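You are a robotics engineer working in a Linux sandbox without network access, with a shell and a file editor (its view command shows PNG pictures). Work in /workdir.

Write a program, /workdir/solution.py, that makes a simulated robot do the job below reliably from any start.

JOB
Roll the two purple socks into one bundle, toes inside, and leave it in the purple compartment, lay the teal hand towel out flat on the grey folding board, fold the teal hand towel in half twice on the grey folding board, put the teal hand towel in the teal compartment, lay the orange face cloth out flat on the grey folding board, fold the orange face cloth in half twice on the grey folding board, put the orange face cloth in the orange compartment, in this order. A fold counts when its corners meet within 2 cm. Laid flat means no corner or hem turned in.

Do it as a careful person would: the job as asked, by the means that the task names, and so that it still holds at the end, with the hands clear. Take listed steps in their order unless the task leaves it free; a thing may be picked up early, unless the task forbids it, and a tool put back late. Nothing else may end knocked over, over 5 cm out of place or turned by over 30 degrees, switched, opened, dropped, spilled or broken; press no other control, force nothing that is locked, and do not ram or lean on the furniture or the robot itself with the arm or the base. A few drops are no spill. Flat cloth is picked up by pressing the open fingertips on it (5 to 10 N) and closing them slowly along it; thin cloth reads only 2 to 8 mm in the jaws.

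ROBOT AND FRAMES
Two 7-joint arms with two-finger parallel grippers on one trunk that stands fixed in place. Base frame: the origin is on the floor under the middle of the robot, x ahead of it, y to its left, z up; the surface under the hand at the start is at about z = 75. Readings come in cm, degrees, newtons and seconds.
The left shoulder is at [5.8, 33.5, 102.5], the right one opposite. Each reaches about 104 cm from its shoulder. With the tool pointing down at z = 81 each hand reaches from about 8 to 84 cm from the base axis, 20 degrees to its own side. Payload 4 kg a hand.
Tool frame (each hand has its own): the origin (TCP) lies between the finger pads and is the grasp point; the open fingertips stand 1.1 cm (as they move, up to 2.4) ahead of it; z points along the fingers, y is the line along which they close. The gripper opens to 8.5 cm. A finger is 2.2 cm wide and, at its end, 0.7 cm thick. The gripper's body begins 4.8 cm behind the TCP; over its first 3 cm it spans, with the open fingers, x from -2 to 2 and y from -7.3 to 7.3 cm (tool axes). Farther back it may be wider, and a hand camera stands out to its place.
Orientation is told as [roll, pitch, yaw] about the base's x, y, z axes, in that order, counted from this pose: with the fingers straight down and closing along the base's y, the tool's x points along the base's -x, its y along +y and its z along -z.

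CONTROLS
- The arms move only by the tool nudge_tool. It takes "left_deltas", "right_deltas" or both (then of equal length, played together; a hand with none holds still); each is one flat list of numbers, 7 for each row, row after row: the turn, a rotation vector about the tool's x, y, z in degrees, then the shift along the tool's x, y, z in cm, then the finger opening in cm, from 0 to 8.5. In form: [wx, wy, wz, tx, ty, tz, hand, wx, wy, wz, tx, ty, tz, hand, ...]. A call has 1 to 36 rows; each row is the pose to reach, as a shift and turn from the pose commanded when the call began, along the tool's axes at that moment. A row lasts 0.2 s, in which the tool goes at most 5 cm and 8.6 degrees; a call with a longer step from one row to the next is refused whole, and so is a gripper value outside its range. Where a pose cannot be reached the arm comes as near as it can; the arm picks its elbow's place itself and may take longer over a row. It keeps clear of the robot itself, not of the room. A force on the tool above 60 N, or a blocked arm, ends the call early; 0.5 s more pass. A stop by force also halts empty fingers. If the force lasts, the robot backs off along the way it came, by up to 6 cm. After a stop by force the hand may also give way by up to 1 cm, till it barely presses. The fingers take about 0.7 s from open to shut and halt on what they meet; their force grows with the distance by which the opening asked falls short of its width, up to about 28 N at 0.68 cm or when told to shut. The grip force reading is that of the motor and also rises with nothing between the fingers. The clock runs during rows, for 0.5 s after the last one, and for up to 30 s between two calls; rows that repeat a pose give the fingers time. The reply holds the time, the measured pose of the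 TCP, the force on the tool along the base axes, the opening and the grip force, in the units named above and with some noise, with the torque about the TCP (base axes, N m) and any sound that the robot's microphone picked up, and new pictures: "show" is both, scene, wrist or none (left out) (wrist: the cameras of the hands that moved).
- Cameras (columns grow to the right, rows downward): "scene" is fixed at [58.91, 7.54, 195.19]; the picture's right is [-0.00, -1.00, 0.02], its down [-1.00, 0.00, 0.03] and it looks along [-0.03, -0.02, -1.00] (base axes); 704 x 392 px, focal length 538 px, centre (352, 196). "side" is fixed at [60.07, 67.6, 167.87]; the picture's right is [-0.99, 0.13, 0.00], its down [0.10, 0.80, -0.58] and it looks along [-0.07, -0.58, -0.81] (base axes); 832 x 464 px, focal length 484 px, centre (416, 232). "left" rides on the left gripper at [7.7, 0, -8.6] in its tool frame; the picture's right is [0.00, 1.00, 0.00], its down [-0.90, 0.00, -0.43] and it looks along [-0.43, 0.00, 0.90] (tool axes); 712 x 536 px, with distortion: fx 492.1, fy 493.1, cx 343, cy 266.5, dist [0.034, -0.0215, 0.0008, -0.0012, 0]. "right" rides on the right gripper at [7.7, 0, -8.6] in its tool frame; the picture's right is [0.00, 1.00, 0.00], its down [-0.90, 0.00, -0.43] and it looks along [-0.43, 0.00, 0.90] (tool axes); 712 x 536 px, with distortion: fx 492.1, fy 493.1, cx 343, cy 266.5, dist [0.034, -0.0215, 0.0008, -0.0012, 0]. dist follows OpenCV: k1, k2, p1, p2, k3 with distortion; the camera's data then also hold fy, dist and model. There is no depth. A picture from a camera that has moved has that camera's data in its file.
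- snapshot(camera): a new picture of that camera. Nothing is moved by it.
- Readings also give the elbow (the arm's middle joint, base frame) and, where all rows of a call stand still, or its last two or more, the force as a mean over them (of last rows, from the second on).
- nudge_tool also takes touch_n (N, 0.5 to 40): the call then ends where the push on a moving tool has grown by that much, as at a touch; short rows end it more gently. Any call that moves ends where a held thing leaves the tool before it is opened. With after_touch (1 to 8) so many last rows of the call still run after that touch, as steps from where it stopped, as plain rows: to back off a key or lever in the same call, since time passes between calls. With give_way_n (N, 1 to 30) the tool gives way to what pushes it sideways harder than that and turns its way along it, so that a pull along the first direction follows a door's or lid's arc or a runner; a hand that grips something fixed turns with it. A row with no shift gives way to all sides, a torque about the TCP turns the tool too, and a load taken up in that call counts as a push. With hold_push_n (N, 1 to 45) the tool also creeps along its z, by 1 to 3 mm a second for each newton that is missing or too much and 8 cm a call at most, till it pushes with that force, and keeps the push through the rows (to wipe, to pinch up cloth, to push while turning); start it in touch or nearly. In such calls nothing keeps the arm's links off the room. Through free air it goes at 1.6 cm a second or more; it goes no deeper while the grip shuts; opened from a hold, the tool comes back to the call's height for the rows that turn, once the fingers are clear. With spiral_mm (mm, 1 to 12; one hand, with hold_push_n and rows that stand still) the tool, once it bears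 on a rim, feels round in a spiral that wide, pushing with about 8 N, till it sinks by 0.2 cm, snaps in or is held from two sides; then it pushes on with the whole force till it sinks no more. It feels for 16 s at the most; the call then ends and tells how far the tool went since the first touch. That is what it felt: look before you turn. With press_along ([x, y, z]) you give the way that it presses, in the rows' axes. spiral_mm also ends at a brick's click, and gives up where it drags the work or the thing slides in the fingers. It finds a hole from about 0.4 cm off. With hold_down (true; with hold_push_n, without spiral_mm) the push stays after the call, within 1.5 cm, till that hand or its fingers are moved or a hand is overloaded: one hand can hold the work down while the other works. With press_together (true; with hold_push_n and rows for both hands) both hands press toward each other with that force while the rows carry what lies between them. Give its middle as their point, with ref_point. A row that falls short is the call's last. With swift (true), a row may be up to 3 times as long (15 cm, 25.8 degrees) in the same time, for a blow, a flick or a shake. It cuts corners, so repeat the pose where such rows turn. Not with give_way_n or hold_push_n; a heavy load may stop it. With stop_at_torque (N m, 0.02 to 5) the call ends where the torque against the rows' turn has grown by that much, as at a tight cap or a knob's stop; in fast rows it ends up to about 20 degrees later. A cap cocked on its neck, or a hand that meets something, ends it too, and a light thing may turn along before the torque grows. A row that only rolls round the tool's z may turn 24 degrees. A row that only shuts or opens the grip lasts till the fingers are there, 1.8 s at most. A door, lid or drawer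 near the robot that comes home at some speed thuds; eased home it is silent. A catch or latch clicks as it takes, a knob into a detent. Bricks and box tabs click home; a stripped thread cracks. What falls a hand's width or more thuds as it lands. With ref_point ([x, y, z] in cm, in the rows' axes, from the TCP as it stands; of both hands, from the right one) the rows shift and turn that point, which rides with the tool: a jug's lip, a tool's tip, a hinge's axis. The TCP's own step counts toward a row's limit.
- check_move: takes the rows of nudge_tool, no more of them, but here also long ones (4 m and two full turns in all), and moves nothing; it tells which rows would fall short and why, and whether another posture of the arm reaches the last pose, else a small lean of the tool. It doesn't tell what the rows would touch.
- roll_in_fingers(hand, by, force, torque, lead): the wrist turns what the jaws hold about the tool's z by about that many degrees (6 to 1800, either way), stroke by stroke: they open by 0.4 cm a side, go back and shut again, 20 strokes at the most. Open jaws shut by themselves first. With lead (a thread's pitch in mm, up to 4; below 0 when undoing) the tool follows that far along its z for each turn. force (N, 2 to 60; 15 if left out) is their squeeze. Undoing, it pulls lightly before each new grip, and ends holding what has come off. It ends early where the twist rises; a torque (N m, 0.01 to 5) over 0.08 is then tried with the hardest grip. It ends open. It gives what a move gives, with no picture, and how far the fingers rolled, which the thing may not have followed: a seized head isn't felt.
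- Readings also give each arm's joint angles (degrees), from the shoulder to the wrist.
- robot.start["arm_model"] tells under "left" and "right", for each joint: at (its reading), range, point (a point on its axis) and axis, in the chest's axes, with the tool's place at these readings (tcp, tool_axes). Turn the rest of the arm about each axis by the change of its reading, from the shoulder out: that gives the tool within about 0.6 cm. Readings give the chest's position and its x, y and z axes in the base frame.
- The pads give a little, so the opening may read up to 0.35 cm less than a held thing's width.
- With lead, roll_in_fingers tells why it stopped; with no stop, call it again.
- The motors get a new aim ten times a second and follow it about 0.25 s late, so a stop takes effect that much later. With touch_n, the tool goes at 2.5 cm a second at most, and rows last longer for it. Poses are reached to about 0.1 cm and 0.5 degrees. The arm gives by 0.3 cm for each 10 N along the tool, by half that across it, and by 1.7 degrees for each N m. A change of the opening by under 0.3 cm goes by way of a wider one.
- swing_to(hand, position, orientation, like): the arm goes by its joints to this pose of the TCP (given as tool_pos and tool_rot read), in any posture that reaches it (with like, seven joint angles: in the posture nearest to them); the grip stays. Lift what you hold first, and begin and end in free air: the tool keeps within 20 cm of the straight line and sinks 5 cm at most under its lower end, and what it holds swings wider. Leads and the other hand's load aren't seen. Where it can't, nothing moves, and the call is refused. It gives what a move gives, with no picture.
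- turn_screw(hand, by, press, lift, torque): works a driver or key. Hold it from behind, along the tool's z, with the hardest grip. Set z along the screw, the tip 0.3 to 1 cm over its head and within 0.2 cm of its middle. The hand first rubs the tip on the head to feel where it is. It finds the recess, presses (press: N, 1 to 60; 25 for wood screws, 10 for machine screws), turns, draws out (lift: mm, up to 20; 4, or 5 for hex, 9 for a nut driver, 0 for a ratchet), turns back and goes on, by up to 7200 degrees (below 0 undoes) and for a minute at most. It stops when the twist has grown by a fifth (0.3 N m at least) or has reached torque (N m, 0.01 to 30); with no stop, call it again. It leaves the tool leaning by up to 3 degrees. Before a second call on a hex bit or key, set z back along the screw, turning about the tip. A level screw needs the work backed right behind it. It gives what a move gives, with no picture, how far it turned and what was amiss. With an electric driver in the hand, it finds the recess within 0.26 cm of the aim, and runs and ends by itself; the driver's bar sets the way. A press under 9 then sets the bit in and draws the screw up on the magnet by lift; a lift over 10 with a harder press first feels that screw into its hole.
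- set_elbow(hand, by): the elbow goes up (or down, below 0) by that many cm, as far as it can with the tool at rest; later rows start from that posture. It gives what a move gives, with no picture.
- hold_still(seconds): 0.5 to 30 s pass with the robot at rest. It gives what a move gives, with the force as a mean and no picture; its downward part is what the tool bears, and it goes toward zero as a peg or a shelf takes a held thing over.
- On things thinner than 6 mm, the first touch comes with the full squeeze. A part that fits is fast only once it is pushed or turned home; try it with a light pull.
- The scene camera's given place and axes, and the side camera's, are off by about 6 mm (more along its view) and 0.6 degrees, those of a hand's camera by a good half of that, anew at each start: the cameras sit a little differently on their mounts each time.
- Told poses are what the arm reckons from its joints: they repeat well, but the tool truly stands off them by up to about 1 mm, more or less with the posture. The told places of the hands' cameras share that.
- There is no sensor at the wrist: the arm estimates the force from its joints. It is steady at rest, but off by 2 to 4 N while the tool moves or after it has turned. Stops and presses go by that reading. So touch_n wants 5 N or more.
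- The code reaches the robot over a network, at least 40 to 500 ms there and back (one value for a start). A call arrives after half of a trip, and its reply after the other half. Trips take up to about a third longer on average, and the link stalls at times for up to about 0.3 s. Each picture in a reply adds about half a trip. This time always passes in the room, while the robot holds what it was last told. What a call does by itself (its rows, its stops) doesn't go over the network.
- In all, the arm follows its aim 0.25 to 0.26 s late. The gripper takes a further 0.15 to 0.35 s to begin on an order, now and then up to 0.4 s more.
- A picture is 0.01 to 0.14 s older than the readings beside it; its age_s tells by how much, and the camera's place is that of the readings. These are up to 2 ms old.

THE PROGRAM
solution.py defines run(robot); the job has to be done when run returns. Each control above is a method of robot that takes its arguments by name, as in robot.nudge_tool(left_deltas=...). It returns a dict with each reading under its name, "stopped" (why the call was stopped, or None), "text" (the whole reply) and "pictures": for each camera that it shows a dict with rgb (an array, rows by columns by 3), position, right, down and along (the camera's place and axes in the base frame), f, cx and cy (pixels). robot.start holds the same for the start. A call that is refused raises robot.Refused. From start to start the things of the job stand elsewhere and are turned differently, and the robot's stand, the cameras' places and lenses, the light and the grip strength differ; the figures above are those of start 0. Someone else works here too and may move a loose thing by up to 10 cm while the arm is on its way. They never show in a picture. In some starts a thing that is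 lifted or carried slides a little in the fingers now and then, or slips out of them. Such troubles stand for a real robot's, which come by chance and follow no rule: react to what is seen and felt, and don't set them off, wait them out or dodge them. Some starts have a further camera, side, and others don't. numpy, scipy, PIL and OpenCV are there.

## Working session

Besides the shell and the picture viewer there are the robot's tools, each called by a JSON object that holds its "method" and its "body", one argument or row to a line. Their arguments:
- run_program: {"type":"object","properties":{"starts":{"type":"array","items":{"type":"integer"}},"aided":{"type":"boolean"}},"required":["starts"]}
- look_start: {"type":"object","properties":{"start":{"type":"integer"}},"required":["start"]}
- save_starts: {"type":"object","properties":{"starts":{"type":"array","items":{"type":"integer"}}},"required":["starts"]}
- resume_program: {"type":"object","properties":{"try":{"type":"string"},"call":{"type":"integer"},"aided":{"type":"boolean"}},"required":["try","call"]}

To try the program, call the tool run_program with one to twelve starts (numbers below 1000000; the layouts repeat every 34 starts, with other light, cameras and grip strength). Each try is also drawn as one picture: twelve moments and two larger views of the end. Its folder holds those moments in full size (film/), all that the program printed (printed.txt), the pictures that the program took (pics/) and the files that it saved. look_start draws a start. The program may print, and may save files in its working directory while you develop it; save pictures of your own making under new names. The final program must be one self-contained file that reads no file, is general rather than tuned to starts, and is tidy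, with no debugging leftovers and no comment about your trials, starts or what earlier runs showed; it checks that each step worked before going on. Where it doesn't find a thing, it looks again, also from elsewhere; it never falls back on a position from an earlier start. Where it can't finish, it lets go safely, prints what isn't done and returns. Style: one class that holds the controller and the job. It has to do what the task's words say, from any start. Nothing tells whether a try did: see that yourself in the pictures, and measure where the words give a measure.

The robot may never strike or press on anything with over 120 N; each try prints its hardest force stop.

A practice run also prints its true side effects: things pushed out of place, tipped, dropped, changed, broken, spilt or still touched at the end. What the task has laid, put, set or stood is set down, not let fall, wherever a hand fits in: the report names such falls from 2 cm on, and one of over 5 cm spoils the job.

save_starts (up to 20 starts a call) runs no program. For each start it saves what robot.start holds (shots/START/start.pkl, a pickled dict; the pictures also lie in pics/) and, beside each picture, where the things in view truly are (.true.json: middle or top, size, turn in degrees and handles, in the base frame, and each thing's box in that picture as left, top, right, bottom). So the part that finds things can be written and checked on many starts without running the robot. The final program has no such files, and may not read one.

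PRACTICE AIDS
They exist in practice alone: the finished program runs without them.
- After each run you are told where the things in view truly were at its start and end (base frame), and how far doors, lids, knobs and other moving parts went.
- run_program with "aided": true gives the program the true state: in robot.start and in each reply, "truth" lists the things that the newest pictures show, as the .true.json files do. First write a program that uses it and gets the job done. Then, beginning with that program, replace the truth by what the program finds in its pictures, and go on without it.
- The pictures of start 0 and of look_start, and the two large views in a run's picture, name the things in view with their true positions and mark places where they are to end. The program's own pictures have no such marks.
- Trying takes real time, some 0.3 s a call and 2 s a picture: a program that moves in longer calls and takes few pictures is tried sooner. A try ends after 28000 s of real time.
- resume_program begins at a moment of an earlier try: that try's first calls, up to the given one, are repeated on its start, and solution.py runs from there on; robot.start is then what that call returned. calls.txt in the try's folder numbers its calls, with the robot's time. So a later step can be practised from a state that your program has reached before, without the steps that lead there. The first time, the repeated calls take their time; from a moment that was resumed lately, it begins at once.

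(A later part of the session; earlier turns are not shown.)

{"method": "run_program", "body": {
  "starts": [208,204,205,206,207,209,210,211,212,213,214,215],
  "aided": false
}}

```text
start 208: the program ran to its end; ended at 416 s after 121 calls; force stops 0; side effects: none; picture: runs/041_start208/film.png
truly, at the start (base frame, cm): purple compartment top [73.4, 9.9, 75.5], turned -45.0 degrees; purple sock middle [41.0, 50.5, 76.5], its own corners (two of the hem, then the upper outer ends) [[41.5, 31.4, 76.8], [49.5, 53.1, 76.3], [34.4, 69.6, 76.4], [28.7, 63.9, 76.7]], the middle of its top edge [40.5, 48.1, 76.4], 100% lying open; purple sock middle [54.3, 55.4, 76.5], its own corners (two of the hem, then the upper outer ends) [[54.8, 36.2, 76.8], [62.8, 57.9, 76.3], [47.7, 74.4, 76.4], [42.0, 68.7, 76.7]], the middle of its top edge [53.8, 52.9, 76.4], 100% lying open; teal hand towel middle [26.6, 79.0, 77.1], its own corners [[11.9, 77.3, 76.2], [26.4, 66.5, 75.7], [37.1, 76.9, 79.9], [26.1, 91.5, 77.6]], 36% lying open; grey folding board top [45.7, 51.1, 76.2], turned -45.0 degrees; teal compartment top [79.6, 28.0, 75.5], turned -45.0 degrees; orange face cloth middle [13.4, 65.9, 77.0], its own corners [[11.3, 75.0, 81.5], [2.7, 68.2, 76.6], [13.5, 58.7, 80.9], [23.3, 63.4, 75.7]], 45% lying open; orange compartment top [62.3, 21.0, 75.5], turned -45.0 degrees; grey folding board middle [45.7, 51.1, 75.6], turned -45.0 degrees; cream wash tray middle [20.4, 73.2, 76.7], turned -45.0 degrees
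truly, at the end (base frame, cm): purple compartment top [73.4, 9.9, 75.5], turned -45.0 degrees; purple sock middle [64.2, 21.5, 77.5], its own corners (two of the hem, then the upper outer ends) [[61.5, 21.1, 79.2], [64.5, 28.8, 78.6], [65.5, 25.5, 75.8], [60.6, 20.1, 75.7]], the middle of its top edge [58.4, 21.9, 77.0], 31% lying open; purple sock middle [61.9, 20.2, 77.3], its own corners (two of the hem, then the upper outer ends) [[61.1, 19.7, 78.2], [62.5, 25.5, 77.8], [62.6, 27.4, 75.8], [57.0, 23.0, 76.2]], the middle of its top edge [56.6, 19.2, 76.3], 28% lying open; teal hand towel middle [26.6, 79.0, 77.1], its own corners [[11.9, 77.3, 76.2], [26.4, 66.5, 75.7], [37.1, 76.9, 79.9], [26.1, 91.5, 77.6]], 36% lying open; grey folding board top [45.7, 51.2, 76.2], turned -45.0 degrees; teal compartment top [79.6, 28.0, 75.5], turned -45.0 degrees; orange face cloth middle [13.4, 65.9, 77.0], its own corners [[11.3, 75.0, 81.5], [2.7, 68.2, 76.6], [13.5, 58.7, 80.9], [23.3, 63.4, 75.7]], 45% lying open; orange compartment top [62.3, 21.0, 75.5], turned -45.0 degrees; cream wash tray middle [20.4, 73.2, 76.7], turned -45.0 degrees; wooden linen sorter middle [73.5, 21.9, 76.6], turned -45.0 degrees; air diffuser middle [87.7, -2.8, 76.9], turned -45.0 degrees; folded grey t-shirt middle [-12.7, 93.4, 78.1], turned -44.0 degrees; folded grey t-shirt middle [-12.6, 92.6, 76.0], turned -46.0 degrees
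  188 s, purple socks: laid on each other
  305 s, purple socks: rolled up
Stopped by RuntimeError('the sock bundle could not be put in its compartment'). Not done: purple socks, teal hand towel, orange face cloth.

start 204: the program ran to its end; ended at 1667 s after 593 calls; force stops 0; side effects: none; picture: runs/041_start204/film.png
truly, at the start (base frame, cm): purple compartment top [58.9, -45.0, 75.5], turned -90.0 degrees; purple sock middle [64.7, 6.7, 76.5], its own corners (two of the hem, then the upper outer ends) [[51.5, -7.2, 76.8], [72.6, 2.5, 76.3], [73.6, 24.9, 76.4], [65.5, 24.9, 76.7]], the middle of its top edge [62.6, 5.3, 76.4], 100% lying open; purple sock middle [77.5, 0.7, 76.5], its own corners (two of the hem, then the upper outer ends) [[64.3, -13.2, 76.8], [85.4, -3.5, 76.3], [86.4, 18.9, 76.4], [78.3, 18.9, 76.7]], the middle of its top edge [75.4, -0.7, 76.4], 100% lying open; teal hand towel middle [74.8, 38.4, 77.1], its own corners [[63.5, 48.0, 76.2], [65.6, 30.1, 75.7], [80.5, 29.3, 79.9], [83.6, 47.3, 77.6]], 36% lying open; grey folding board top [68.5, 3.8, 76.2], turned -90.0 degrees; teal compartment top [76.1, -36.5, 75.5], turned -90.0 degrees; orange face cloth middle [56.2, 39.2, 77.0], its own corners [[61.4, 46.9, 81.5], [50.6, 48.5, 76.6], [51.0, 34.2, 80.9], [61.1, 30.3, 75.7]], 44% lying open; orange compartment top [58.9, -29.3, 75.5], turned -90.0 degrees; grey folding board middle [68.5, 3.8, 75.6], turned -90.0 degrees; cream wash tray middle [66.3, 39.0, 76.7], turned -92.0 degrees
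truly, at the end (base frame, cm): purple compartment top [58.9, -45.0, 75.5], turned -90.0 degrees; purple sock middle [58.9, -44.4, 78.5], its own corners (two of the hem, then the upper outer ends) [[55.2, -45.5, 77.8], [60.8, -40.9, 76.2], [64.1, -47.5, 75.9], [57.9, -48.1, 75.8]], the middle of its top edge [54.7, -45.7, 76.1], 23% lying open; purple sock middle [56.5, -44.4, 78.1], its own corners (two of the hem, then the upper outer ends) [[54.0, -43.9, 76.9], [60.3, -44.9, 77.2], [61.2, -45.1, 76.1], [56.7, -46.6, 75.7]], the middle of its top edge [52.1, -45.4, 76.1], 20% lying open; teal hand towel middle [76.8, -39.0, 76.9], its own corners [[72.0, -49.9, 76.9], [70.0, -47.9, 77.8], [70.3, -47.8, 75.9], [71.8, -48.7, 76.4]], 28% lying open; grey folding board top [68.6, 3.6, 76.2], turned -90.0 degrees; teal compartment top [76.1, -36.5, 75.5], turned -90.0 degrees; orange face cloth middle [58.5, -28.7, 76.9], its own corners [[52.1, -33.9, 76.2], [52.6, -34.6, 76.2], [52.5, -33.2, 78.1], [53.0, -33.2, 75.9]], 28% lying open; orange compartment top [58.9, -29.3, 75.5], turned -90.0 degrees; cream wash tray middle [65.6, 39.0, 76.7], turned -92.0 degrees; wooden linen sorter middle [67.5, -36.5, 76.6], turned -90.0 degrees; air diffuser middle [60.0, -64.0, 76.9], turned -90.0 degrees; folded grey t-shirt middle [57.1, 75.0, 78.1], turned -89.0 degrees; folded grey t-shirt middle [56.6, 74.4, 76.0], turned -91.0 degrees; purple end cap middle [73.0, -64.0, 77.4], turned -90.0 degrees
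   69 s, purple socks: laid on each other
  183 s, purple socks: rolled up
  215 s, purple socks: in the compartment
  436 s, teal hand towel: laid flat
  506 s, teal hand towel: folded twice, corners 1.71 cm apart
  549 s, teal hand towel: folded in the compartment, corners 1.34 cm apart
  816 s, orange face cloth: laid flat
  876 s, orange face cloth: folded twice, corners 1.53 cm apart
  906 s, orange face cloth: folded in the compartment, corners 2.23 cm apart
 1047 s, orange face cloth: laid flat
 1103 s, orange face cloth: folded twice, corners 1.84 cm apart
 1174 s, orange face cloth: laid flat
 1227 s, orange face cloth: folded twice, corners 2.05 cm apart
 1383 s, orange face cloth: laid flat
 1436 s, orange face cloth: folded twice, corners 2.07 cm apart
 1566 s, orange face cloth: laid flat
 1634 s, orange face cloth: folded twice, corners 1.98 cm apart
 1665 s, orange face cloth: folded in the compartment, corners 1.82 cm apart

start 205: the program ran to its end; ended at 2010 s after 626 calls; force stops 0; side effects: hand towel is still touched; picture: runs/041_start205/film.png
truly, at the start (base frame, cm): purple compartment top [58.9, -50.0, 75.5], turned -90.0 degrees; purple sock middle [64.7, 1.7, 76.5], its own corners (two of the hem, then the upper outer ends) [[51.5, -12.2, 76.8], [72.6, -2.5, 76.3], [73.6, 19.9, 76.4], [65.5, 19.9, 76.7]], the middle of its top edge [62.6, 0.3, 76.4], 100% lying open; purple sock middle [77.5, -4.3, 76.5], its own corners (two of the hem, then the upper outer ends) [[64.3, -18.2, 76.8], [85.4, -8.5, 76.3], [86.4, 13.9, 76.4], [78.3, 13.9, 76.7]], the middle of its top edge [75.4, -5.7, 76.4], 100% lying open; teal hand towel middle [74.4, 32.9, 77.1], its own corners [[62.9, 42.2, 76.2], [65.4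, 24.3, 75.7], [80.3, 23.9, 79.9], [83.0, 41.9, 77.6]], 36% lying open; grey folding board top [68.5, -1.2, 76.2], turned -90.0 degrees; teal compartment top [76.1, -41.5, 75.5], turned -90.0 degrees; orange face cloth middle [55.8, 33.3, 77.0], its own corners [[60.9, 41.0, 81.5], [50.0, 42.4, 76.6], [50.7, 28.1, 80.9], [60.9, 24.4, 75.7]], 44% lying open; orange compartment top [58.9, -34.3, 75.5], turned -90.0 degrees; cream wash tray middle [65.9, 33.3, 76.7], turned -91.0 degrees; wooden linen sorter middle [67.5, -41.5, 76.6], turned -90.0 degrees; grey folding board middle [68.5, -1.2, 75.6], turned -90.0 degrees
truly, at the end (base frame, cm): purple compartment top [58.9, -50.0, 75.5], turned -90.0 degrees; purple sock middle [59.2, -48.6, 77.9], its own corners (two of the hem, then the upper outer ends) [[56.5, -50.8, 78.8], [63.0, -44.8, 80.3], [65.9, -43.2, 77.7], [58.7, -44.2, 78.6]], the middle of its top edge [54.0, -47.5, 80.5], 31% lying open; purple sock middle [57.3, -49.2, 78.2], its own corners (two of the hem, then the upper outer ends) [[54.2, -51.6, 79.1], [62.4, -47.8, 80.0], [62.2, -44.8, 77.1], [56.5, -44.5, 76.7]], the middle of its top edge [53.1, -49.6, 78.9], 24% lying open; teal hand towel middle [54.3, -31.3, 86.1], its own corners [[44.7, -13.5, 76.0], [66.1, -24.4, 77.6], [52.7, -39.2, 101.0], [57.8, -44.5, 86.2]], 35% lying open; grey folding board top [68.6, -1.2, 76.2], turned -90.0 degrees; teal compartment top [76.1, -41.5, 75.5], turned -90.0 degrees; orange face cloth middle [56.2, 33.2, 76.9], its own corners [[63.8, 41.0, 80.6], [50.0, 42.4, 76.5], [50.7, 28.1, 80.9], [61.2, 24.4, 75.7]], 49% lying open; orange compartment top [58.9, -34.3, 75.5], turned -90.0 degrees; cream wash tray middle [65.9, 33.3, 76.7], turned -91.0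 degrees; wooden linen sorter middle [67.5, -41.5, 76.6], turned -90.0 degrees; air diffuser middle [60.0, -69.0, 76.9], turned -90.0 degrees; folded grey t-shirt middle [57.1, 70.0, 78.1], turned -89.0 degrees; folded grey t-shirt middle [56.6, 69.4, 76.0], turned -91.0 degrees; purple end cap middle [73.0, -69.0, 77.4], turned -90.0 degrees
   64 s, purple socks: laid on each other
  172 s, purple socks: rolled up
  206 s, purple socks: in the compartment
Stopped by RuntimeError('the teal hand towel could not be laid flat'). Not done: teal hand towel, orange face cloth.

start 206: the program ran to its end; ended at 1548 s after 542 calls; force stops 0; side effects: none; picture: runs/041_start206/film.png
truly, at the start (base frame, cm): purple compartment top [53.9, -45.0, 75.5], turned -90.0 degrees; purple sock middle [59.7, 6.7, 76.5], its own corners (two of the hem, then the upper outer ends) [[46.5, -7.2, 76.8], [67.6, 2.5, 76.3], [68.6, 24.9, 76.4], [60.5, 24.9, 76.7]], the middle of its top edge [57.6, 5.3, 76.4], 100% lying open; purple sock middle [72.5, 0.7, 76.5], its own corners (two of the hem, then the upper outer ends) [[59.3, -13.2, 76.8], [80.4, -3.5, 76.3], [81.4, 18.9, 76.4], [73.3, 18.9, 76.7]], the middle of its top edge [70.4, -0.7, 76.4], 100% lying open; teal hand towel middle [71.2, 38.8, 77.1], its own corners [[60.2, 48.6, 76.2], [61.8, 30.6, 75.7], [76.7, 29.5, 79.9], [80.2, 47.4, 77.6]], 36% lying open; grey folding board top [63.5, 3.8, 76.2], turned -90.0 degrees; teal compartment top [71.1, -36.5, 75.5], turned -90.0 degrees; orange face cloth middle [52.7, 40.0, 77.0], its own corners [[58.1, 47.6, 81.5], [47.3, 49.5, 76.6], [47.3, 35.1, 80.9], [57.4, 30.9, 75.7]], 45% lying open; orange compartment top [53.9, -29.3, 75.5],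 turned -90.0 degrees; grey folding board middle [63.5, 3.8, 75.6], turned -90.0 degrees; cream wash tray middle [62.8, 39.6, 76.7], turned -94.0 degrees; wooden linen sorter middle [62.5, -36.5, 76.6], turned -90.0 degrees
truly, at the end (base frame, cm): purple compartment top [53.9, -44.9, 75.5], turned -90.0 degrees; purple sock middle [53.8, -44.3, 78.1], its own corners (two of the hem, then the upper outer ends) [[51.0, -44.0, 77.9], [56.4, -39.9, 76.9], [58.4, -46.5, 75.7], [52.3, -46.8, 75.7]], the middle of its top edge [49.2, -45.0, 75.7], 28% lying open; purple sock middle [52.8, -44.9, 78.0], its own corners (two of the hem, then the upper outer ends) [[51.4, -45.4, 77.0], [56.5, -41.8, 78.0], [56.9, -45.2, 75.8], [50.8, -47.6, 75.7]], the middle of its top edge [48.7, -45.8, 76.0], 20% lying open; teal hand towel middle [71.5, -37.5, 76.9], its own corners [[65.8, -47.6, 76.3], [65.8, -46.7, 75.9], [65.4, -45.4, 78.2], [65.5, -47.1, 77.2]], 27% lying open; grey folding board top [63.5, 3.8, 76.2], turned -90.0 degrees; teal compartment top [71.1, -36.5, 75.5], turned -90.0 degrees; orange face cloth middle [53.1, -28.9, 77.0], its own corners [[47.4, -33.9, 77.7], [47.4, -35.2, 76.6], [47.9, -34.9, 76.2], [47.6, -33.9, 75.9]], 27% lying open; orange compartment top [53.9, -29.2, 75.5], turned -90.0 degrees; wooden linen sorter middle [62.5, -36.5, 76.6], turned -90.0 degrees; cream wash tray middle [62.8, 39.5, 76.7], turned -94.0 degrees; air diffuser middle [55.0, -64.0, 76.9], turned -90.0 degrees; folded grey t-shirt middle [52.1, 75.0, 78.1], turned -89.0 degrees; purple end cap middle [68.0, -64.0, 77.4], turned -90.0 degrees; folded grey t-shirt middle [51.6, 74.4, 76.0], turned -91.0 degrees
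   65 s, purple socks: laid on each other
  188 s, purple socks: rolled up
  216 s, purple socks: in the compartment
  327 s, teal hand towel: laid flat
  405 s, teal hand towel: folded twice, corners 1.71 cm apart
  488 s, teal hand towel: folded in the compartment, corners 1.96 cm apart
  636 s, teal hand towel: laid flat
  722 s, teal hand towel: folded twice, corners 1.11 cm apart
  781 s, teal hand towel: folded in the compartment, corners 1.80 cm apart
  927 s, orange face cloth: laid flat
 1016 s, orange face cloth: folded twice, corners 1.71 cm apart
 1048 s, orange face cloth: folded in the compartment, corners 1.89 cm apart
 1448 s, orange face cloth: laid flat
 1515 s, orange face cloth: folded twice, corners 1.72 cm apart
 1546 s, orange face cloth: folded in the compartment, corners 1.67 cm apart

start 207: the program ran to its end; ended at 775 s after 251 calls; force stops 0; side effects: none; picture: runs/041_start207/film.png
truly, at the start (base frame, cm): purple compartment top [48.9, -50.0, 75.5], turned -90.0 degrees; purple sock middle [54.7, 1.7, 76.5], its own corners (two of the hem, then the upper outer ends) [[41.5, -12.2, 76.8], [62.6, -2.5, 76.3], [63.6, 19.9, 76.4], [55.5, 19.9, 76.7]], the middle of its top edge [52.6, 0.3, 76.4], 100% lying open; purple sock middle [67.5, -4.3, 76.5], its own corners (two of the hem, then the upper outer ends) [[54.3, -18.2, 76.8], [75.4, -8.5, 76.3], [76.4, 13.9, 76.4], [68.3, 13.9, 76.7]], the middle of its top edge [65.4, -5.7, 76.4], 100% lying open; teal hand towel middle [67.1, 35.2, 77.1], its own corners [[55.5, 44.2, 76.2], [58.4, 26.4, 75.7], [73.3, 26.3, 79.9], [75.6, 44.4, 77.6]], 35% lying open; grey folding board top [58.5, -1.2, 76.2], turned -90.0 degrees; teal compartment top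 [66.1, -41.5, 75.5], turned -90.0 degrees; orange face cloth middle [48.6, 35.1, 77.0], its own corners [[53.4, 43.0, 81.5], [42.5, 44.1, 76.6], [43.6, 29.8, 80.9], [53.9, 26.4, 75.7]], 44% lying open; orange compartment top [48.9, -34.3, 75.5], turned -90.0 degrees; grey folding board middle [58.5, -1.2, 75.6], turned -90.0 degrees; cream wash tray middle [58.7, 35.3, 76.7], turned -89.0 degrees; wooden linen sorter middle [57.5, -41.5, 76.6], turned -90.0 degrees
truly, at the end (base frame, cm): purple compartment top [48.9, -50.0, 75.5], turned -90.0 degrees; purple sock middle [48.4, -48.5, 77.6], its own corners (two of the hem, then the upper outer ends) [[45.8, -47.3, 77.1], [52.9, -46.7, 76.7], [52.4, -50.4, 75.7], [47.2, -52.3, 75.7]], the middle of its top edge [44.1, -49.4, 75.7], 28% lying open; purple sock middle [47.3, -49.2, 77.8], its own corners (two of the hem, then the upper outer ends) [[45.7, -50.2, 77.0], [51.8, -47.3, 77.9], [52.6, -50.0, 76.3], [47.6, -51.6, 76.1]], the middle of its top edge [42.8, -50.0, 75.7], 22% lying open; teal hand towel middle [65.9, -43.9, 77.0], its own corners [[60.3, -52.7, 78.3], [61.7, -53.8, 77.8], [62.2, -54.3, 76.6], [62.4, -53.0, 75.9]], 27% lying open; grey folding board top [58.5, -1.2, 76.2], turned -90.0 degrees; teal compartment top [66.1, -41.5, 75.5], turned -90.0 degrees; orange face cloth middle [48.6, -33.8, 77.0], its own corners [[43.2, -39.6, 77.1], [43.5, -40.5, 76.8], [43.8, -39.7, 75.9], [43.0, -38.9, 77.8]], 28% lying open; orange compartment top [48.9, -34.3, 75.5], turned -90.0 degrees; wooden linen sorter middle [57.5, -41.5, 76.6], turned -90.0 degrees; cream wash tray middle [58.7, 35.2, 76.7], turned -89.0 degrees; air diffuser middle [50.0, -69.0, 76.9], turned -90.0 degrees; purple end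 cap middle [63.0, -69.0, 77.4], turned -90.0 degrees; folded grey t-shirt middle [47.1, 70.0, 78.1], turned -89.0 degrees; folded grey t-shirt middle [46.6, 69.4, 76.0], turned -91.0 degrees
   75 s, purple socks: laid on each other
  200 s, purple socks: rolled up
  238 s, purple socks: in the compartment
  419 s, teal hand towel: laid flat
  494 s, teal hand towel: folded twice, corners 1.66 cm apart
  540 s, teal hand towel: folded in the compartment, corners 1.29 cm apart
  657 s, orange face cloth: laid flat
  739 s, orange face cloth: folded twice, corners 1.22 cm apart
  773 s, orange face cloth: folded in the compartment, corners 0.73 cm apart

start 209: the program ran to its end; ended at 2064 s after 659 calls; force stops 0; side effects: none; picture: runs/041_start209/film.png
truly, at the start (base frame, cm): purple compartment top [58.9, -50.0, 75.5], turned -90.0 degrees; purple sock middle [64.7, 1.7, 76.5], its own corners (two of the hem, then the upper outer ends) [[51.5, -12.2, 76.8], [72.6, -2.5, 76.3], [73.6, 19.9, 76.4], [65.5, 19.9, 76.7]], the middle of its top edge [62.6, 0.3, 76.4], 100% lying open; purple sock middle [77.5, -4.3, 76.5], its own corners (two of the hem, then the upper outer ends) [[64.3, -18.2, 76.8], [85.4, -8.5, 76.3], [86.4, 13.9, 76.4], [78.3, 13.9, 76.7]], the middle of its top edge [75.4, -5.7, 76.4], 100% lying open; teal hand towel middle [77.0, 32.6, 77.1], its own corners [[66.2, 42.7, 76.2], [67.4, 24.6, 75.7], [82.3, 23.2, 79.9], [86.3, 41.0, 77.6]], 36% lying open; grey folding board top [68.5, -1.2, 76.2], turned -90.0 degrees; teal compartment top [76.1, -41.5, 75.5], turned -90.0 degrees; orange face cloth middle [58.5, 34.2, 77.0], its own corners [[64.1, 41.6, 81.5], [53.3, 43.8, 76.6], [53.1, 29.5, 80.9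], [63.0, 25.0, 75.7]], 44% lying open; orange compartment top [58.9, -34.3, 75.5], turned -90.0 degrees; grey folding board middle [68.5, -1.2, 75.6], turned -90.0 degrees
truly, at the end (base frame, cm): purple compartment top [58.9, -50.0, 75.5], turned -90.0 degrees; purple sock middle [58.9, -51.2, 78.0], its own corners (two of the hem, then the upper outer ends) [[56.6, -50.6, 79.2], [62.1, -45.2, 76.8], [63.7, -49.7, 75.8], [56.8, -50.4, 75.7]], the middle of its top edge [54.8, -50.1, 76.9], 25% lying open; purple sock middle [56.7, -51.7, 78.0], its own corners (two of the hem, then the upper outer ends) [[54.7, -52.0, 78.2], [60.7, -48.6, 77.8], [62.2, -50.2, 76.1], [54.6, -50.4, 75.7]], the middle of its top edge [52.5, -52.0, 77.3], 20% lying open; teal hand towel middle [75.7, -44.4, 76.8], its own corners [[70.4, -53.6, 78.2], [70.5, -54.6, 77.1], [70.3, -54.5, 76.5], [70.3, -53.9, 75.9]], 27% lying open; grey folding board top [68.6, -1.2, 76.2], turned -90.0 degrees; teal compartment top [76.1, -41.5, 75.5], turned -90.0 degrees; orange face cloth middle [58.3, -33.4, 77.0], its own corners [[53.9, -40.0, 76.5], [53.2, -38.9, 76.3], [53.2, -38.6, 78.3], [53.4, -39.9, 76.9]], 27% lying open; orange compartment top [58.9, -34.3, 75.5], turned -90.0 degrees; wooden linen sorter middle [67.5, -41.5, 76.6], turned -90.0 degrees; cream wash tray middle [68.6, 33.5, 76.7], turned -95.0 degrees; air diffuser middle [60.0, -69.0, 76.9], turned -90.0 degrees; folded grey t-shirt middle [57.1, 70.0, 78.1], turned -89.0 degrees; folded grey t-shirt middle [56.6, 69.4, 76.0], turned -91.0 degrees; purple end cap middle [73.0, -69.0, 77.4], turned -90.0 degrees
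   76 s, purple socks: laid on each other
  198 s, purple socks: rolled up
  228 s, purple socks: in the compartment
  332 s, teal hand towel: laid flat
  412 s, teal hand towel: folded twice, corners 1.66 cm apart
  461 s, teal hand towel: folded in the compartment, corners 1.24 cm apart
  618 s, orange face cloth: laid flat
  667 s, orange face cloth: folded twice, corners 1.94 cm apart
  992 s, orange face cloth: laid flat
 1066 s, orange face cloth: folded twice, corners 1.91 cm apart
 1234 s, orange face cloth: laid flat
 1310 s, orange face cloth: folded twice, corners 2.27 cm apart
 1655 s, orange face cloth: laid flat
 1712 s, orange face cloth: not seen to be folded twice
 1769 s, orange face cloth: laid flat
 1831 s, orange face cloth: not seen to be folded twice
 1970 s, orange face cloth: laid flat
 2028 s, orange face cloth: folded twice, corners 1.45 cm apart
 2062 s, orange face cloth: folded in the compartment, corners 1.70 cm apart

start 210: the program ran to its end; ended at 1977 s after 697 calls; force stops 0; side effects: none; picture: runs/041_start210/film.png
truly, at the start (base frame, cm): purple compartment top [43.9, -50.0, 75.5], turned -90.0 degrees; purple sock middle [49.7, 1.7, 76.5], its own corners (two of the hem, then the upper outer ends) [[36.5, -12.2, 76.8], [57.6, -2.5, 76.3], [58.6, 19.9, 76.4], [50.5, 19.9, 76.7]], the middle of its top edge [47.6, 0.3, 76.4], 100% lying open; purple sock middle [62.5, -4.3, 76.5], its own corners (two of the hem, then the upper outer ends) [[49.3, -18.2, 76.8], [70.4, -8.5, 76.3], [71.4, 13.9, 76.4], [63.3, 13.9, 76.7]], the middle of its top edge [60.4, -5.7, 76.4], 100% lying open; teal hand towel middle [62.5, 34.1, 77.1], its own corners [[50.6, 42.9, 76.2], [53.9, 25.1, 75.7],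 [68.8, 25.3, 79.9], [70.7, 43.5, 77.6]], 36% lying open; grey folding board top [53.5, -1.2, 76.2], turned -90.0 degrees; teal compartment top [61.1, -41.5, 75.5], turned -90.0 degrees; orange face cloth middle [43.9, 33.6, 77.0], its own corners [[48.6, 41.6, 81.5], [37.7, 42.5, 76.6], [39.1, 28.3, 80.9], [49.4, 25.0, 75.7]], 45% lying open; orange compartment top [43.9, -34.3, 75.5], turned -90.0 degrees; cream wash tray middle [54.0, 34.1, 76.7], turned -88.0 degrees; grey folding board middle [53.5, -1.2, 75.6], turned -90.0 degrees; wooden linen sorter middle [52.5, -41.5, 76.6], turned -90.0 degrees
truly, at the end (base frame, cm): purple compartment top [43.9, -50.0, 75.5], turned -90.0 degrees; purple sock middle [44.6, -50.4, 78.1], its own corners (two of the hem, then the upper outer ends) [[42.5, -48.4, 79.2], [48.8, -46.1, 79.0], [48.1, -47.2, 76.4], [41.9, -47.4, 76.2]], the middle of its top edge [39.7, -48.7, 77.8], 25% lying open; purple sock middle [42.9, -50.8, 78.1], its own corners (two of the hem, then the upper outer ends) [[41.2, -48.8, 78.6], [47.0, -49.8, 79.1], [47.6, -48.7, 76.1], [40.7, -47.5, 76.4]], the middle of its top edge [38.4, -50.5, 76.7], 20% lying open; teal hand towel middle [60.7, -43.1, 77.1], its own corners [[56.3, -52.1, 75.9], [55.4, -52.9, 76.2], [56.0, -53.4, 76.6], [54.0, -51.9, 77.5]], 26% lying open; grey folding board top [53.4, -1.2, 76.2], turned -90.0 degrees; teal compartment top [61.1, -41.5, 75.5], turned -90.0 degrees; orange face cloth middle [43.9, -33.6, 77.0], its own corners [[37.6, -37.4, 76.0], [37.2, -37.9, 77.9], [38.2, -39.5, 76.5], [38.6, -39.3, 76.0]], 28% lying open; orange compartment top [43.9, -34.3, 75.5], turned -90.0 degrees; cream wash tray middle [54.0, 33.9, 76.7], turned -89.0 degrees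; wooden linen sorter middle [52.5, -41.5, 76.6], turned -90.0 degrees; purple end cap middle [58.0, -69.0, 77.4], turned -90.0 degrees; air diffuser middle [45.0, -69.0, 76.9], turned -90.0 degrees; folded grey t-shirt middle [42.1, 70.0, 78.1], turned -89.0 degrees; folded grey t-shirt middle [41.6, 69.4, 76.0], turned -91.0 degrees
   88 s, purple socks: laid on each other
  227 s, purple socks: rolled up
  262 s, purple socks: in the compartment
  393 s, teal hand towel: laid flat
  475 s, teal hand towel: folded twice, corners 3.23 cm apart
  642 s, teal hand towel: laid flat
  728 s, teal hand towel: folded twice, corners 1.38 cm apart
  779 s, teal hand towel: folded in the compartment, corners 1.74 cm apart
  917 s, orange face cloth: laid flat
  974 s, orange face cloth: folded twice, corners 1.82 cm apart
 1143 s, orange face cloth: laid flat
 1210 s, orange face cloth: folded twice, corners 2.29 cm apart
 1344 s, orange face cloth: laid flat
 1412 s, orange face cloth: folded twice, corners 2.42 cm apart
 1512 s, orange face cloth: laid flat
 1586 s, orange face cloth: folded twice, corners 2.25 cm apart
 1859 s, orange face cloth: laid flat
 1944 s, orange face cloth: folded twice, corners 1.86 cm apart
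 1975 s, orange face cloth: folded in the compartment, corners 1.33 cm apart

start 211: the program ran to its end; ended at 1561 s after 555 calls; force stops 0; side effects: none; picture: runs/041_start211/film.png
truly, at the start (base frame, cm): purple compartment top [53.9, -40.0, 75.5], turned -90.0 degrees; purple sock middle [59.7, 11.7, 76.5], its own corners (two of the hem, then the upper outer ends) [[46.5, -2.2, 76.8], [67.6, 7.5, 76.3], [68.6, 29.9, 76.4], [60.5, 29.9, 76.7]], the middle of its top edge [57.6, 10.3, 76.4], 100% lying open; purple sock middle [72.5, 5.7, 76.5], its own corners (two of the hem, then the upper outer ends) [[59.3, -8.2, 76.8], [80.4, 1.5, 76.3], [81.4, 23.9, 76.4], [73.3, 23.9, 76.7]], the middle of its top edge [70.4, 4.3, 76.4], 100% lying open; teal hand towel middle [70.2, 44.9, 77.1], its own corners [[58.7, 54.3, 76.2], [61.1, 36.4, 75.7], [76.0, 35.9, 79.9], [78.8, 53.9, 77.6]], 36% lying open; grey folding board top [63.5, 8.8, 76.2], turned -90.0 degrees; teal compartment top [71.1, -31.5, 75.5], turned -90.0 degrees; orange face cloth middle [51.6, 45.3, 77.0], its own corners [[56.7, 53.1, 81.5], [45.8, 54.5, 76.6], [46.5, 40.2, 80.9], [56.7, 36.5, 75.7]], 44% lying open; orange compartment top [53.9, -24.3, 75.5], turned -90.0 degrees; cream wash tray middle [61.7, 45.3, 76.7], turned -91.0 degrees; grey folding board middle [63.5, 8.8, 75.6], turned -90.0 degrees; wooden linen sorter middle [62.5, -31.5, 76.6], turned -90.0 degrees; folded grey t-shirt middle [52.1, 80.0, 78.1], turned -89.0 degrees; folded grey t-shirt middle [51.6, 79.4, 76.0], turned -91.0 degrees; yellow t-shirt middle [27.7, 76.0, 77.2], its own corners (two of the hem, then the upper outer ends) [[22.6, 73.7, 75.3], [28.1, 76.6, 75.2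], [30.9, 69.8, 75.1], [23.3, 87.5, 75.1]], the middle of its top edge [32.2, 79.5, 75.2], 22% lying open
truly, at the end (base frame, cm): purple sock middle [53.8, -39.0, 78.0], its own corners (two of the hem, then the upper outer ends) [[53.2, -40.8, 78.8], [57.7, -36.2, 80.7], [56.8, -34.2, 76.4], [51.1, -33.5, 77.2]], the middle of its top edge [48.3, -38.2, 80.0], 28% lying open; purple sock middle [52.6, -39.4, 78.3], its own corners (two of the hem, then the upper outer ends) [[51.0, -40.1, 77.4], [57.0, -37.9, 80.8], [56.5, -36.3, 78.5], [51.6, -36.8, 78.1]], the middle of its top edge [48.1, -39.0, 78.6], 19% lying open; teal hand towel middle [70.8, -33.3, 77.0], its own corners [[65.0, -43.7, 76.9], [64.2, -41.7, 77.9], [64.7, -41.9, 75.9], [64.9, -42.8, 76.4]], 25% lying open; grey folding board top [63.5, 8.8, 76.2], turned -90.0 degrees; teal compartment top [71.1, -31.5, 75.5], turned -90.0 degrees; orange face cloth middle [53.4, -23.5, 77.0], its own corners [[47.5, -28.3, 77.8], [47.9, -29.0, 76.1], [48.0, -29.6, 76.5], [48.7, -29.9, 77.0]], 27% lying open; orange compartment top [53.9, -24.3, 75.5], turned -90.0 degrees; cream wash tray middle [61.7, 45.3, 76.7], turned -91.0 degrees; wooden linen sorter middle [62.5, -31.5, 76.6], turned -90.0 degrees; folded grey t-shirt middle [52.1, 80.0, 78.1], turned -89.0 degrees; folded grey t-shirt middle [51.6, 79.4, 76.0], turned -91.0 degrees; purple end cap middle [68.0, -59.0, 77.4], turned -90.0 degrees
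   76 s, purple socks: laid on each other
  181 s, purple socks: rolled up
  214 s, purple socks: in the compartment
  323 s, teal hand towel: laid flat
  377 s, teal hand towel: folded twice, corners 1.49 cm apart
  412 s, teal hand towel: folded in the compartment, corners 1.09 cm apart
  523 s, orange face cloth: laid flat
  583 s, orange face cloth: folded twice, corners 1.82 cm apart
  680 s, orange face cloth: laid flat
  694 s, orange face cloth: not seen to be folded twice
  734 s, orange face cloth: laid flat
  830 s, orange face cloth: folded twice, corners 2.13 cm apart
 1002 s, orange face cloth: laid flat
 1069 s, orange face cloth: folded twice, corners 1.55 cm apart
 1100 s, orange face cloth: folded in the compartment, corners 2.07 cm apart
 1478 s, orange face cloth: laid flat
 1529 s, orange face cloth: folded twice, corners 1.51 cm apart
 1559 s, orange face cloth: folded in the compartment, corners 1.89 cm apart

start 212: the program ran to its end; ended at 1770 s after 575 calls; force stops 0; side effects: none; picture: runs/041_start212/film.png
truly, at the start (base frame, cm): purple compartment top [48.9, -50.0, 75.5], turned -90.0 degrees; purple sock middle [53.8, 1.5, 76.5], its own corners (two of the hem, then the upper outer ends) [[40.8, -12.6, 76.8], [61.7, -2.5, 76.3], [62.2, 19.9, 76.4], [54.1, 19.7, 76.7]], the middle of its top edge [51.7, 0.1, 76.4], 100% lying open; purple sock middle [66.7, -4.2, 76.5], its own corners (two of the hem, then the upper outer ends) [[53.8, -18.4, 76.8], [74.6, -8.3, 76.3], [75.2, 14.1, 76.4], [67.1, 14.0, 76.7]], the middle of its top edge [64.6, -5.7, 76.4], 100% lying open; teal hand towel middle [65.9, 32.3, 77.1], its own corners [[54.4, 41.4, 76.2], [57.1, 23.5, 75.7], [72.0, 23.3, 79.9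], [74.4, 41.4, 77.6]], 36% lying open; grey folding board top [57.6, -1.3, 76.2], turned -89.0 degrees; teal compartment top [66.1, -41.5, 75.5], turned -90.0 degrees; orange face cloth middle [47.4, 32.3, 77.0], its own corners [[52.3, 40.2, 81.5], [41.4, 41.4, 76.6], [42.4, 27.1, 80.9], [52.6, 23.6, 75.7]], 43% lying open; orange compartment top [48.9, -34.3, 75.5], turned -90.0 degrees; grey folding board middle [57.6, -1.3, 75.6], turned -89.0 degrees; cream wash tray middle [57.5, 32.5, 76.7], turned -90.0 degrees; wooden linen sorter middle [57.5, -41.5, 76.6], turned -90.0 degrees
truly, at the end (base frame, cm): purple compartment top [48.9, -50.0, 75.5], turned -90.0 degrees; purple sock middle [48.8, -48.8, 78.2], its own corners (two of the hem, then the upper outer ends) [[45.6, -49.0, 77.9], [53.2, -45.1, 76.3], [52.3, -48.3, 77.4], [46.7, -47.7, 75.7]], the middle of its top edge [44.7, -48.0, 76.6], 24% lying open; purple sock middle [47.2, -49.0, 78.1], its own corners (two of the hem, then the upper outer ends) [[43.7, -47.9, 76.9], [52.3, -47.1, 77.7], [51.4, -47.8, 76.6], [44.4, -47.2, 75.7]], the middle of its top edge [43.3, -46.9, 76.6], 21% lying open; teal hand towel middle [66.2, -43.3, 77.1], its own corners [[60.5, -52.4, 76.3], [60.3, -52.9, 77.3], [60.7, -53.0, 77.7], [60.5, -52.0, 79.1]], 27% lying open; grey folding board top [57.7, -1.4, 76.2], turned -89.0 degrees; teal compartment top [66.1, -41.5, 75.5], turned -90.0 degrees; orange face cloth middle [48.3, -33.7, 76.9], its own corners [[42.4, -39.9, 76.4], [42.8, -39.9, 76.9], [43.2, -38.3, 78.3], [43.3, -39.4, 75.9]], 26% lying open; orange compartment top [48.9, -34.3, 75.5], turned -90.0 degrees; wooden linen sorter middle [57.5, -41.5, 76.6], turned -90.0 degrees; cream wash tray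 middle [57.5, 32.5, 76.7], turned -90.0 degrees; air diffuser middle [50.0, -69.0, 76.9], turned -90.0 degrees; purple end cap middle [63.0, -69.0, 77.4], turned -90.0 degrees; folded grey t-shirt middle [47.1, 70.0, 78.1], turned -89.0 degrees; folded grey t-shirt middle [46.6, 69.4, 76.0], turned -91.0 degrees
   79 s, purple socks: laid on each other
  188 s, purple socks: rolled up
  226 s, purple socks: in the compartment
  351 s, teal hand towel: laid flat
  421 s, teal hand towel: folded twice, corners 2.11 cm apart
  671 s, teal hand towel: laid flat
  754 s, teal hand towel: folded twice, corners 2.03 cm apart
  913 s, teal hand towel: laid flat
 1017 s, teal hand towel: folded twice, corners 3.48 cm apart
 1383 s, teal hand towel: laid flat
 1464 s, teal hand towel: folded twice, corners 1.51 cm apart
 1502 s, teal hand towel: folded in the compartment, corners 1.51 cm apart
 1655 s, orange face cloth: laid flat
 1735 s, orange face cloth: folded twice, corners 1.73 cm apart
 1768 s, orange face cloth: folded in the compartment, corners 1.38 cm apart

start 213: the program ran to its end; ended at 1419 s after 426 calls; force stops 0; side effects: none; picture: runs/041_start213/film.png
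truly, at the start (base frame, cm): purple compartment top [43.9, -45.0, 75.5], turned -90.0 degrees; purple sock middle [49.7, 6.7, 76.5], its own corners (two of the hem, then the upper outer ends) [[36.5, -7.2, 76.8], [57.6, 2.5, 76.3], [58.6, 24.9, 76.4], [50.5, 24.9, 76.7]], the middle of its top edge [47.6, 5.3, 76.4], 100% lying open; purple sock middle [62.5, 0.7, 76.5], its own corners (two of the hem, then the upper outer ends) [[49.3, -13.2, 76.8], [70.4, -3.5, 76.3], [71.4, 18.9, 76.4], [63.3, 18.9, 76.7]], the middle of its top edge [60.4, -0.7, 76.4], 100% lying open; teal hand towel middle [62.8, 36.9, 77.1], its own corners [[51.5, 46.4, 76.2], [53.7, 28.5, 75.7], [68.6, 27.8, 79.9], [71.6, 45.8, 77.6]], 36% lying open; grey folding board top [53.5, 3.8, 76.2], turned -90.0 degrees; teal compartment top [61.1, -36.5, 75.5], turned -90.0 degrees; orange face cloth middle [44.3, 37.6, 77.0], its own corners [[49.4, 45.3, 81.5], [38.6, 46.8, 76.6], [39.1, 32.5, 80.9], [49.2, 28.7, 75.7]], 45% lying open; orange compartment top [43.9, -29.3, 75.5], turned -90.0 degrees; cream wash tray middle [54.4, 37.4, 76.7], turned -92.0 degrees; grey folding board middle [53.5, 3.8, 75.6], turned -90.0 degrees; wooden linen sorter middle [52.5, -36.5, 76.6], turned -90.0 degrees
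truly, at the end (base frame, cm): purple compartment top [43.9, -45.0, 75.5], turned -90.0 degrees; purple sock middle [43.6, -44.7, 78.3], its own corners (two of the hem, then the upper outer ends) [[40.6, -45.6, 79.6], [47.3, -40.7, 81.5], [47.3, -40.1, 76.9], [44.2, -39.9, 76.7]], the middle of its top edge [38.7, -43.2, 79.7], 28% lying open; purple sock middle [42.0, -44.9, 78.2], its own corners (two of the hem, then the upper outer ends) [[39.8, -44.8, 79.1], [46.4, -43.0, 79.8], [48.0, -41.6, 76.9], [41.6, -40.3, 76.3]], the middle of its top edge [37.6, -43.3, 79.5], 22% lying open; teal hand towel middle [61.3, -38.1, 77.1], its own corners [[56.0, -48.5, 76.9], [55.8, -47.6, 78.0], [56.9, -47.1, 75.9], [56.6, -48.0, 76.4]], 26% lying open; grey folding board top [53.5, 3.8, 76.2], turned -90.0 degrees; teal compartment top [61.1, -36.5, 75.5], turned -90.0 degrees; orange face cloth middle [44.7, -28.1, 77.1], its own corners [[39.2, -35.1, 75.9], [40.7, -33.1, 75.9], [39.0, -33.4, 77.6], [40.1, -34.6, 76.6]], 26% lying open; orange compartment top [43.9, -29.3, 75.5], turned -90.0 degrees; cream wash tray middle [53.6, 38.4, 76.7], turned -93.0 degrees; wooden linen sorter middle [52.5, -36.5, 76.6], turned -90.0 degrees; folded grey t-shirt middle [42.1, 75.0, 78.1], turned -89.0 degrees; folded grey t-shirt middle [41.6, 74.4, 76.0], turned -91.0 degrees
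   90 s, purple socks: laid on each other
  221 s, purple socks: rolled up
  259 s, purple socks: in the compartment
  386 s, teal hand towel: laid flat
  446 s, teal hand towel: not seen to be folded twice
  559 s, teal hand towel: laid flat
  630 s, teal hand towel: folded twice, corners 1.50 cm apart
  670 s, teal hand towel: folded in the compartment, corners 1.57 cm apart
 1048 s, orange face cloth: laid flat
 1116 s, orange face cloth: folded twice, corners 1.83 cm apart
 1316 s, orange face cloth: laid flat
 1373 s, orange face cloth: folded twice, corners 1.39 cm apart
 1417 s, orange face cloth: folded in the compartment, corners 1.50 cm apart

start 214: the program ran to its end; ended at 1099 s after 348 calls; force stops 0; side effects: none; picture: runs/041_start214/film.png
truly, at the start (base frame, cm): purple compartment top [53.9, -45.0, 75.5], turned -90.0 degrees; purple sock middle [59.7, 6.7, 76.5], its own corners (two of the hem, then the upper outer ends) [[46.5, -7.2, 76.8], [67.6, 2.5, 76.3], [68.6, 24.9, 76.4], [60.5, 24.9, 76.7]], the middle of its top edge [57.6, 5.3, 76.4], 100% lying open; purple sock middle [72.5, 0.7, 76.5], its own corners (two of the hem, then the upper outer ends) [[59.3, -13.2, 76.8], [80.4, -3.5, 76.3], [81.4, 18.9, 76.4], [73.3, 18.9, 76.7]], the middle of its top edge [70.4, -0.7, 76.4], 100% lying open; teal hand towel middle [71.0, 37.8, 77.1], its own corners [[60.5, 48.1, 76.2], [61.2, 30.1, 75.7], [76.0, 28.3, 79.9], [80.4, 46.0, 77.6]], 36% lying open; grey folding board top [63.5, 3.8, 76.2], turned -90.0 degrees; teal compartment top [71.1, -36.5, 75.5], turned -90.0 degrees; orange face cloth middle [52.6, 39.9, 77.0], its own corners [[58.3, 47.2, 81.5], [47.6, 49.6, 76.6], [47.0, 35.3, 80.9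], [56.8, 30.6, 75.7]], 45% lying open; orange compartment top [53.9, -29.3, 75.5], turned -90.0 degrees; cream wash tray middle [62.6, 38.9, 76.7], turned -96.0 degrees; grey folding board middle [63.5, 3.8, 75.6], turned -90.0 degrees
truly, at the end (base frame, cm): purple compartment top [53.9, -45.0, 75.5], turned -90.0 degrees; purple sock middle [53.3, -46.0, 77.7], its own corners (two of the hem, then the upper outer ends) [[49.5, -45.1, 77.2], [56.4, -41.7, 75.7], [61.7, -47.2, 75.8], [54.2, -48.2, 75.7]], the middle of its top edge [49.1, -47.6, 75.9], 34% lying open; purple sock middle [51.9, -46.9, 77.7], its own corners (two of the hem, then the upper outer ends) [[49.8, -45.6, 78.4], [55.1, -43.6, 77.4], [58.7, -45.8, 75.8], [51.6, -47.8, 75.7]], the middle of its top edge [47.4, -48.1, 76.6], 26% lying open; teal hand towel middle [70.9, -39.1, 76.8], its own corners [[63.8, -47.4, 78.2], [65.2, -49.2, 77.2], [65.3, -49.2, 76.5], [64.9, -48.2, 76.0]], 28% lying open; grey folding board top [63.5, 3.7, 76.2], turned -90.0 degrees; teal compartment top [71.1, -36.5, 75.5], turned -90.0 degrees; orange face cloth middle [53.2, -29.0, 76.9], its own corners [[48.0, -35.2, 77.1], [47.7, -33.9, 77.6], [48.0, -34.6, 75.9], [47.6, -35.1, 76.6]], 27% lying open; orange compartment top [53.9, -29.3, 75.5], turned -90.0 degrees; wooden linen sorter middle [62.5, -36.5, 76.6], turned -90.0 degrees; cream wash tray middle [62.6, 38.9, 76.7], turned -96.0 degrees; air diffuser middle [55.0, -64.0, 76.9], turned -90.0 degrees; folded grey t-shirt middle [52.1, 75.0, 78.1], turned -89.0 degrees; purple end cap middle [68.0, -64.0, 77.4], turned -90.0 degrees; folded grey t-shirt middle [51.6, 74.4, 76.0], turned -91.0 degrees
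  104 s, purple socks: laid on each other
  242 s, purple socks: rolled up
  279 s, purple socks: in the compartment
  369 s, teal hand towel: laid flat
  429 s, teal hand towel: folded twice, corners 1.67 cm apart
  466 s, teal hand towel: folded in the compartment, corners 1.31 cm apart
  667 s, orange face cloth: laid flat
  762 s, orange face cloth: folded twice, corners 2.62 cm apart
  992 s, orange face cloth: laid flat
 1064 s, orange face cloth: folded twice, corners 1.33 cm apart
 1096 s, orange face cloth: folded in the compartment, corners 1.26 cm apart

start 215: the program ran to its end; ended at 1102 s after 355 calls; force stops 0; side effects: none; picture: runs/041_start215/film.png
truly, at the start (base frame, cm): purple compartment top [58.9, -45.0, 75.5], turned -90.0 degrees; purple sock middle [64.0, 6.5, 76.5], its own corners (two of the hem, then the upper outer ends) [[50.5, -7.1, 76.8], [71.7, 2.1, 76.3], [73.2, 24.5, 76.4], [65.1, 24.6, 76.7]], the middle of its top edge [61.9, 5.1, 76.4], 100% lying open; purple sock middle [76.7, 0.3, 76.5], its own corners (two of the hem, then the upper outer ends) [[63.2, -13.4, 76.8], [84.4, -4.1, 76.3], [85.9, 18.2, 76.4], [77.8, 18.4, 76.7]], the middle of its top edge [74.5, -1.1, 76.4], 100% lying open; teal hand towel middle [74.1, 38.0, 77.1], its own corners [[62.1, 46.6, 76.2], [65.6, 28.9, 75.7], [80.5, 29.3, 79.9], [82.2, 47.5, 77.6]], 35% lying open; grey folding board top [67.7, 3.5, 76.2], turned -91.0 degrees; teal compartment top [76.1, -36.5, 75.5], turned -90.0 degrees; orange face cloth middle [55.6, 37.3, 77.0], its own corners [[60.1, 45.3, 81.5], [49.2, 46.1, 76.6], [50.7, 31.9, 80.9], [61.1, 28.8, 75.7]], 44% lying open; orange compartment top [58.9, -29.3, 75.5], turned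 -90.0 degrees; cream wash tray middle [65.6, 37.9, 76.7], turned -88.0 degrees; grey folding board middle [67.7, 3.5, 75.6], turned -91.0 degrees; wooden linen sorter middle [67.5, -36.5, 76.6], turned -90.0 degrees
truly, at the end (base frame, cm): purple compartment top [58.9, -45.0, 75.5], turned -90.0 degrees; purple sock middle [58.6, -45.2, 78.1], its own corners (two of the hem, then the upper outer ends) [[56.2, -46.3, 78.0], [62.8, -42.0, 76.5], [63.7, -44.6, 75.8], [57.1, -45.4, 75.8]], the middle of its top edge [54.8, -45.9, 75.8], 24% lying open; purple sock middle [57.3, -45.7, 78.1], its own corners (two of the hem, then the upper outer ends) [[55.5, -45.5, 77.4], [61.3, -43.3, 77.3], [63.4, -45.6, 77.5], [56.2, -45.7, 75.9]], the middle of its top edge [53.1, -46.9, 75.7], 20% lying open; teal hand towel middle [76.1, -38.7, 77.1], its own corners [[69.4, -47.0, 77.9], [69.6, -47.7, 76.1], [71.1, -48.6, 76.0], [70.3, -47.4, 75.9]], 26% lying open; grey folding board top [67.7, 3.5, 76.2], turned -91.0 degrees; teal compartment top [76.1, -36.5, 75.5], turned -90.0 degrees; orange face cloth middle [58.7, -28.6, 77.0], its own corners [[53.2, -35.1, 75.9], [54.7, -34.0, 75.9], [53.0, -33.1, 77.5], [52.6, -34.4, 76.0]], 28% lying open; orange compartment top [58.9, -29.3, 75.5], turned -90.0 degrees; cream wash tray middle [65.6, 37.9, 76.7], turned -88.0 degrees; wooden linen sorter middle [67.5, -36.5, 76.6], turned -90.0 degrees; air diffuser middle [60.0, -64.0, 76.9], turned -90.0 degrees; folded grey t-shirt middle [57.1, 75.0, 78.1], turned -89.0 degrees; folded grey t-shirt middle [56.6, 74.4, 76.0], turned -91.0 degrees; purple end cap middle [73.0, -64.0, 77.4], turned -90.0 degrees
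  107 s, purple socks: laid on each other
  206 s, purple socks: rolled up
  241 s, purple socks: in the compartment
  399 s, teal hand towel: laid flat
  471 s, teal hand towel: folded twice, corners 1.30 cm apart
  516 s, teal hand towel: folded in the compartment, corners 1.36 cm apart
  773 s, orange face cloth: laid flat
  790 s, orange face cloth: not seen to be folded twice
  792 s, orange face cloth: laid flat
  855 s, orange face cloth: folded twice, corners 1.96 cm apart
  989 s, orange face cloth: laid flat
 1067 s, orange face cloth: folded twice, corners 1.48 cm apart
 1100 s, orange face cloth: folded in the compartment, corners 1.68 cm apart
```

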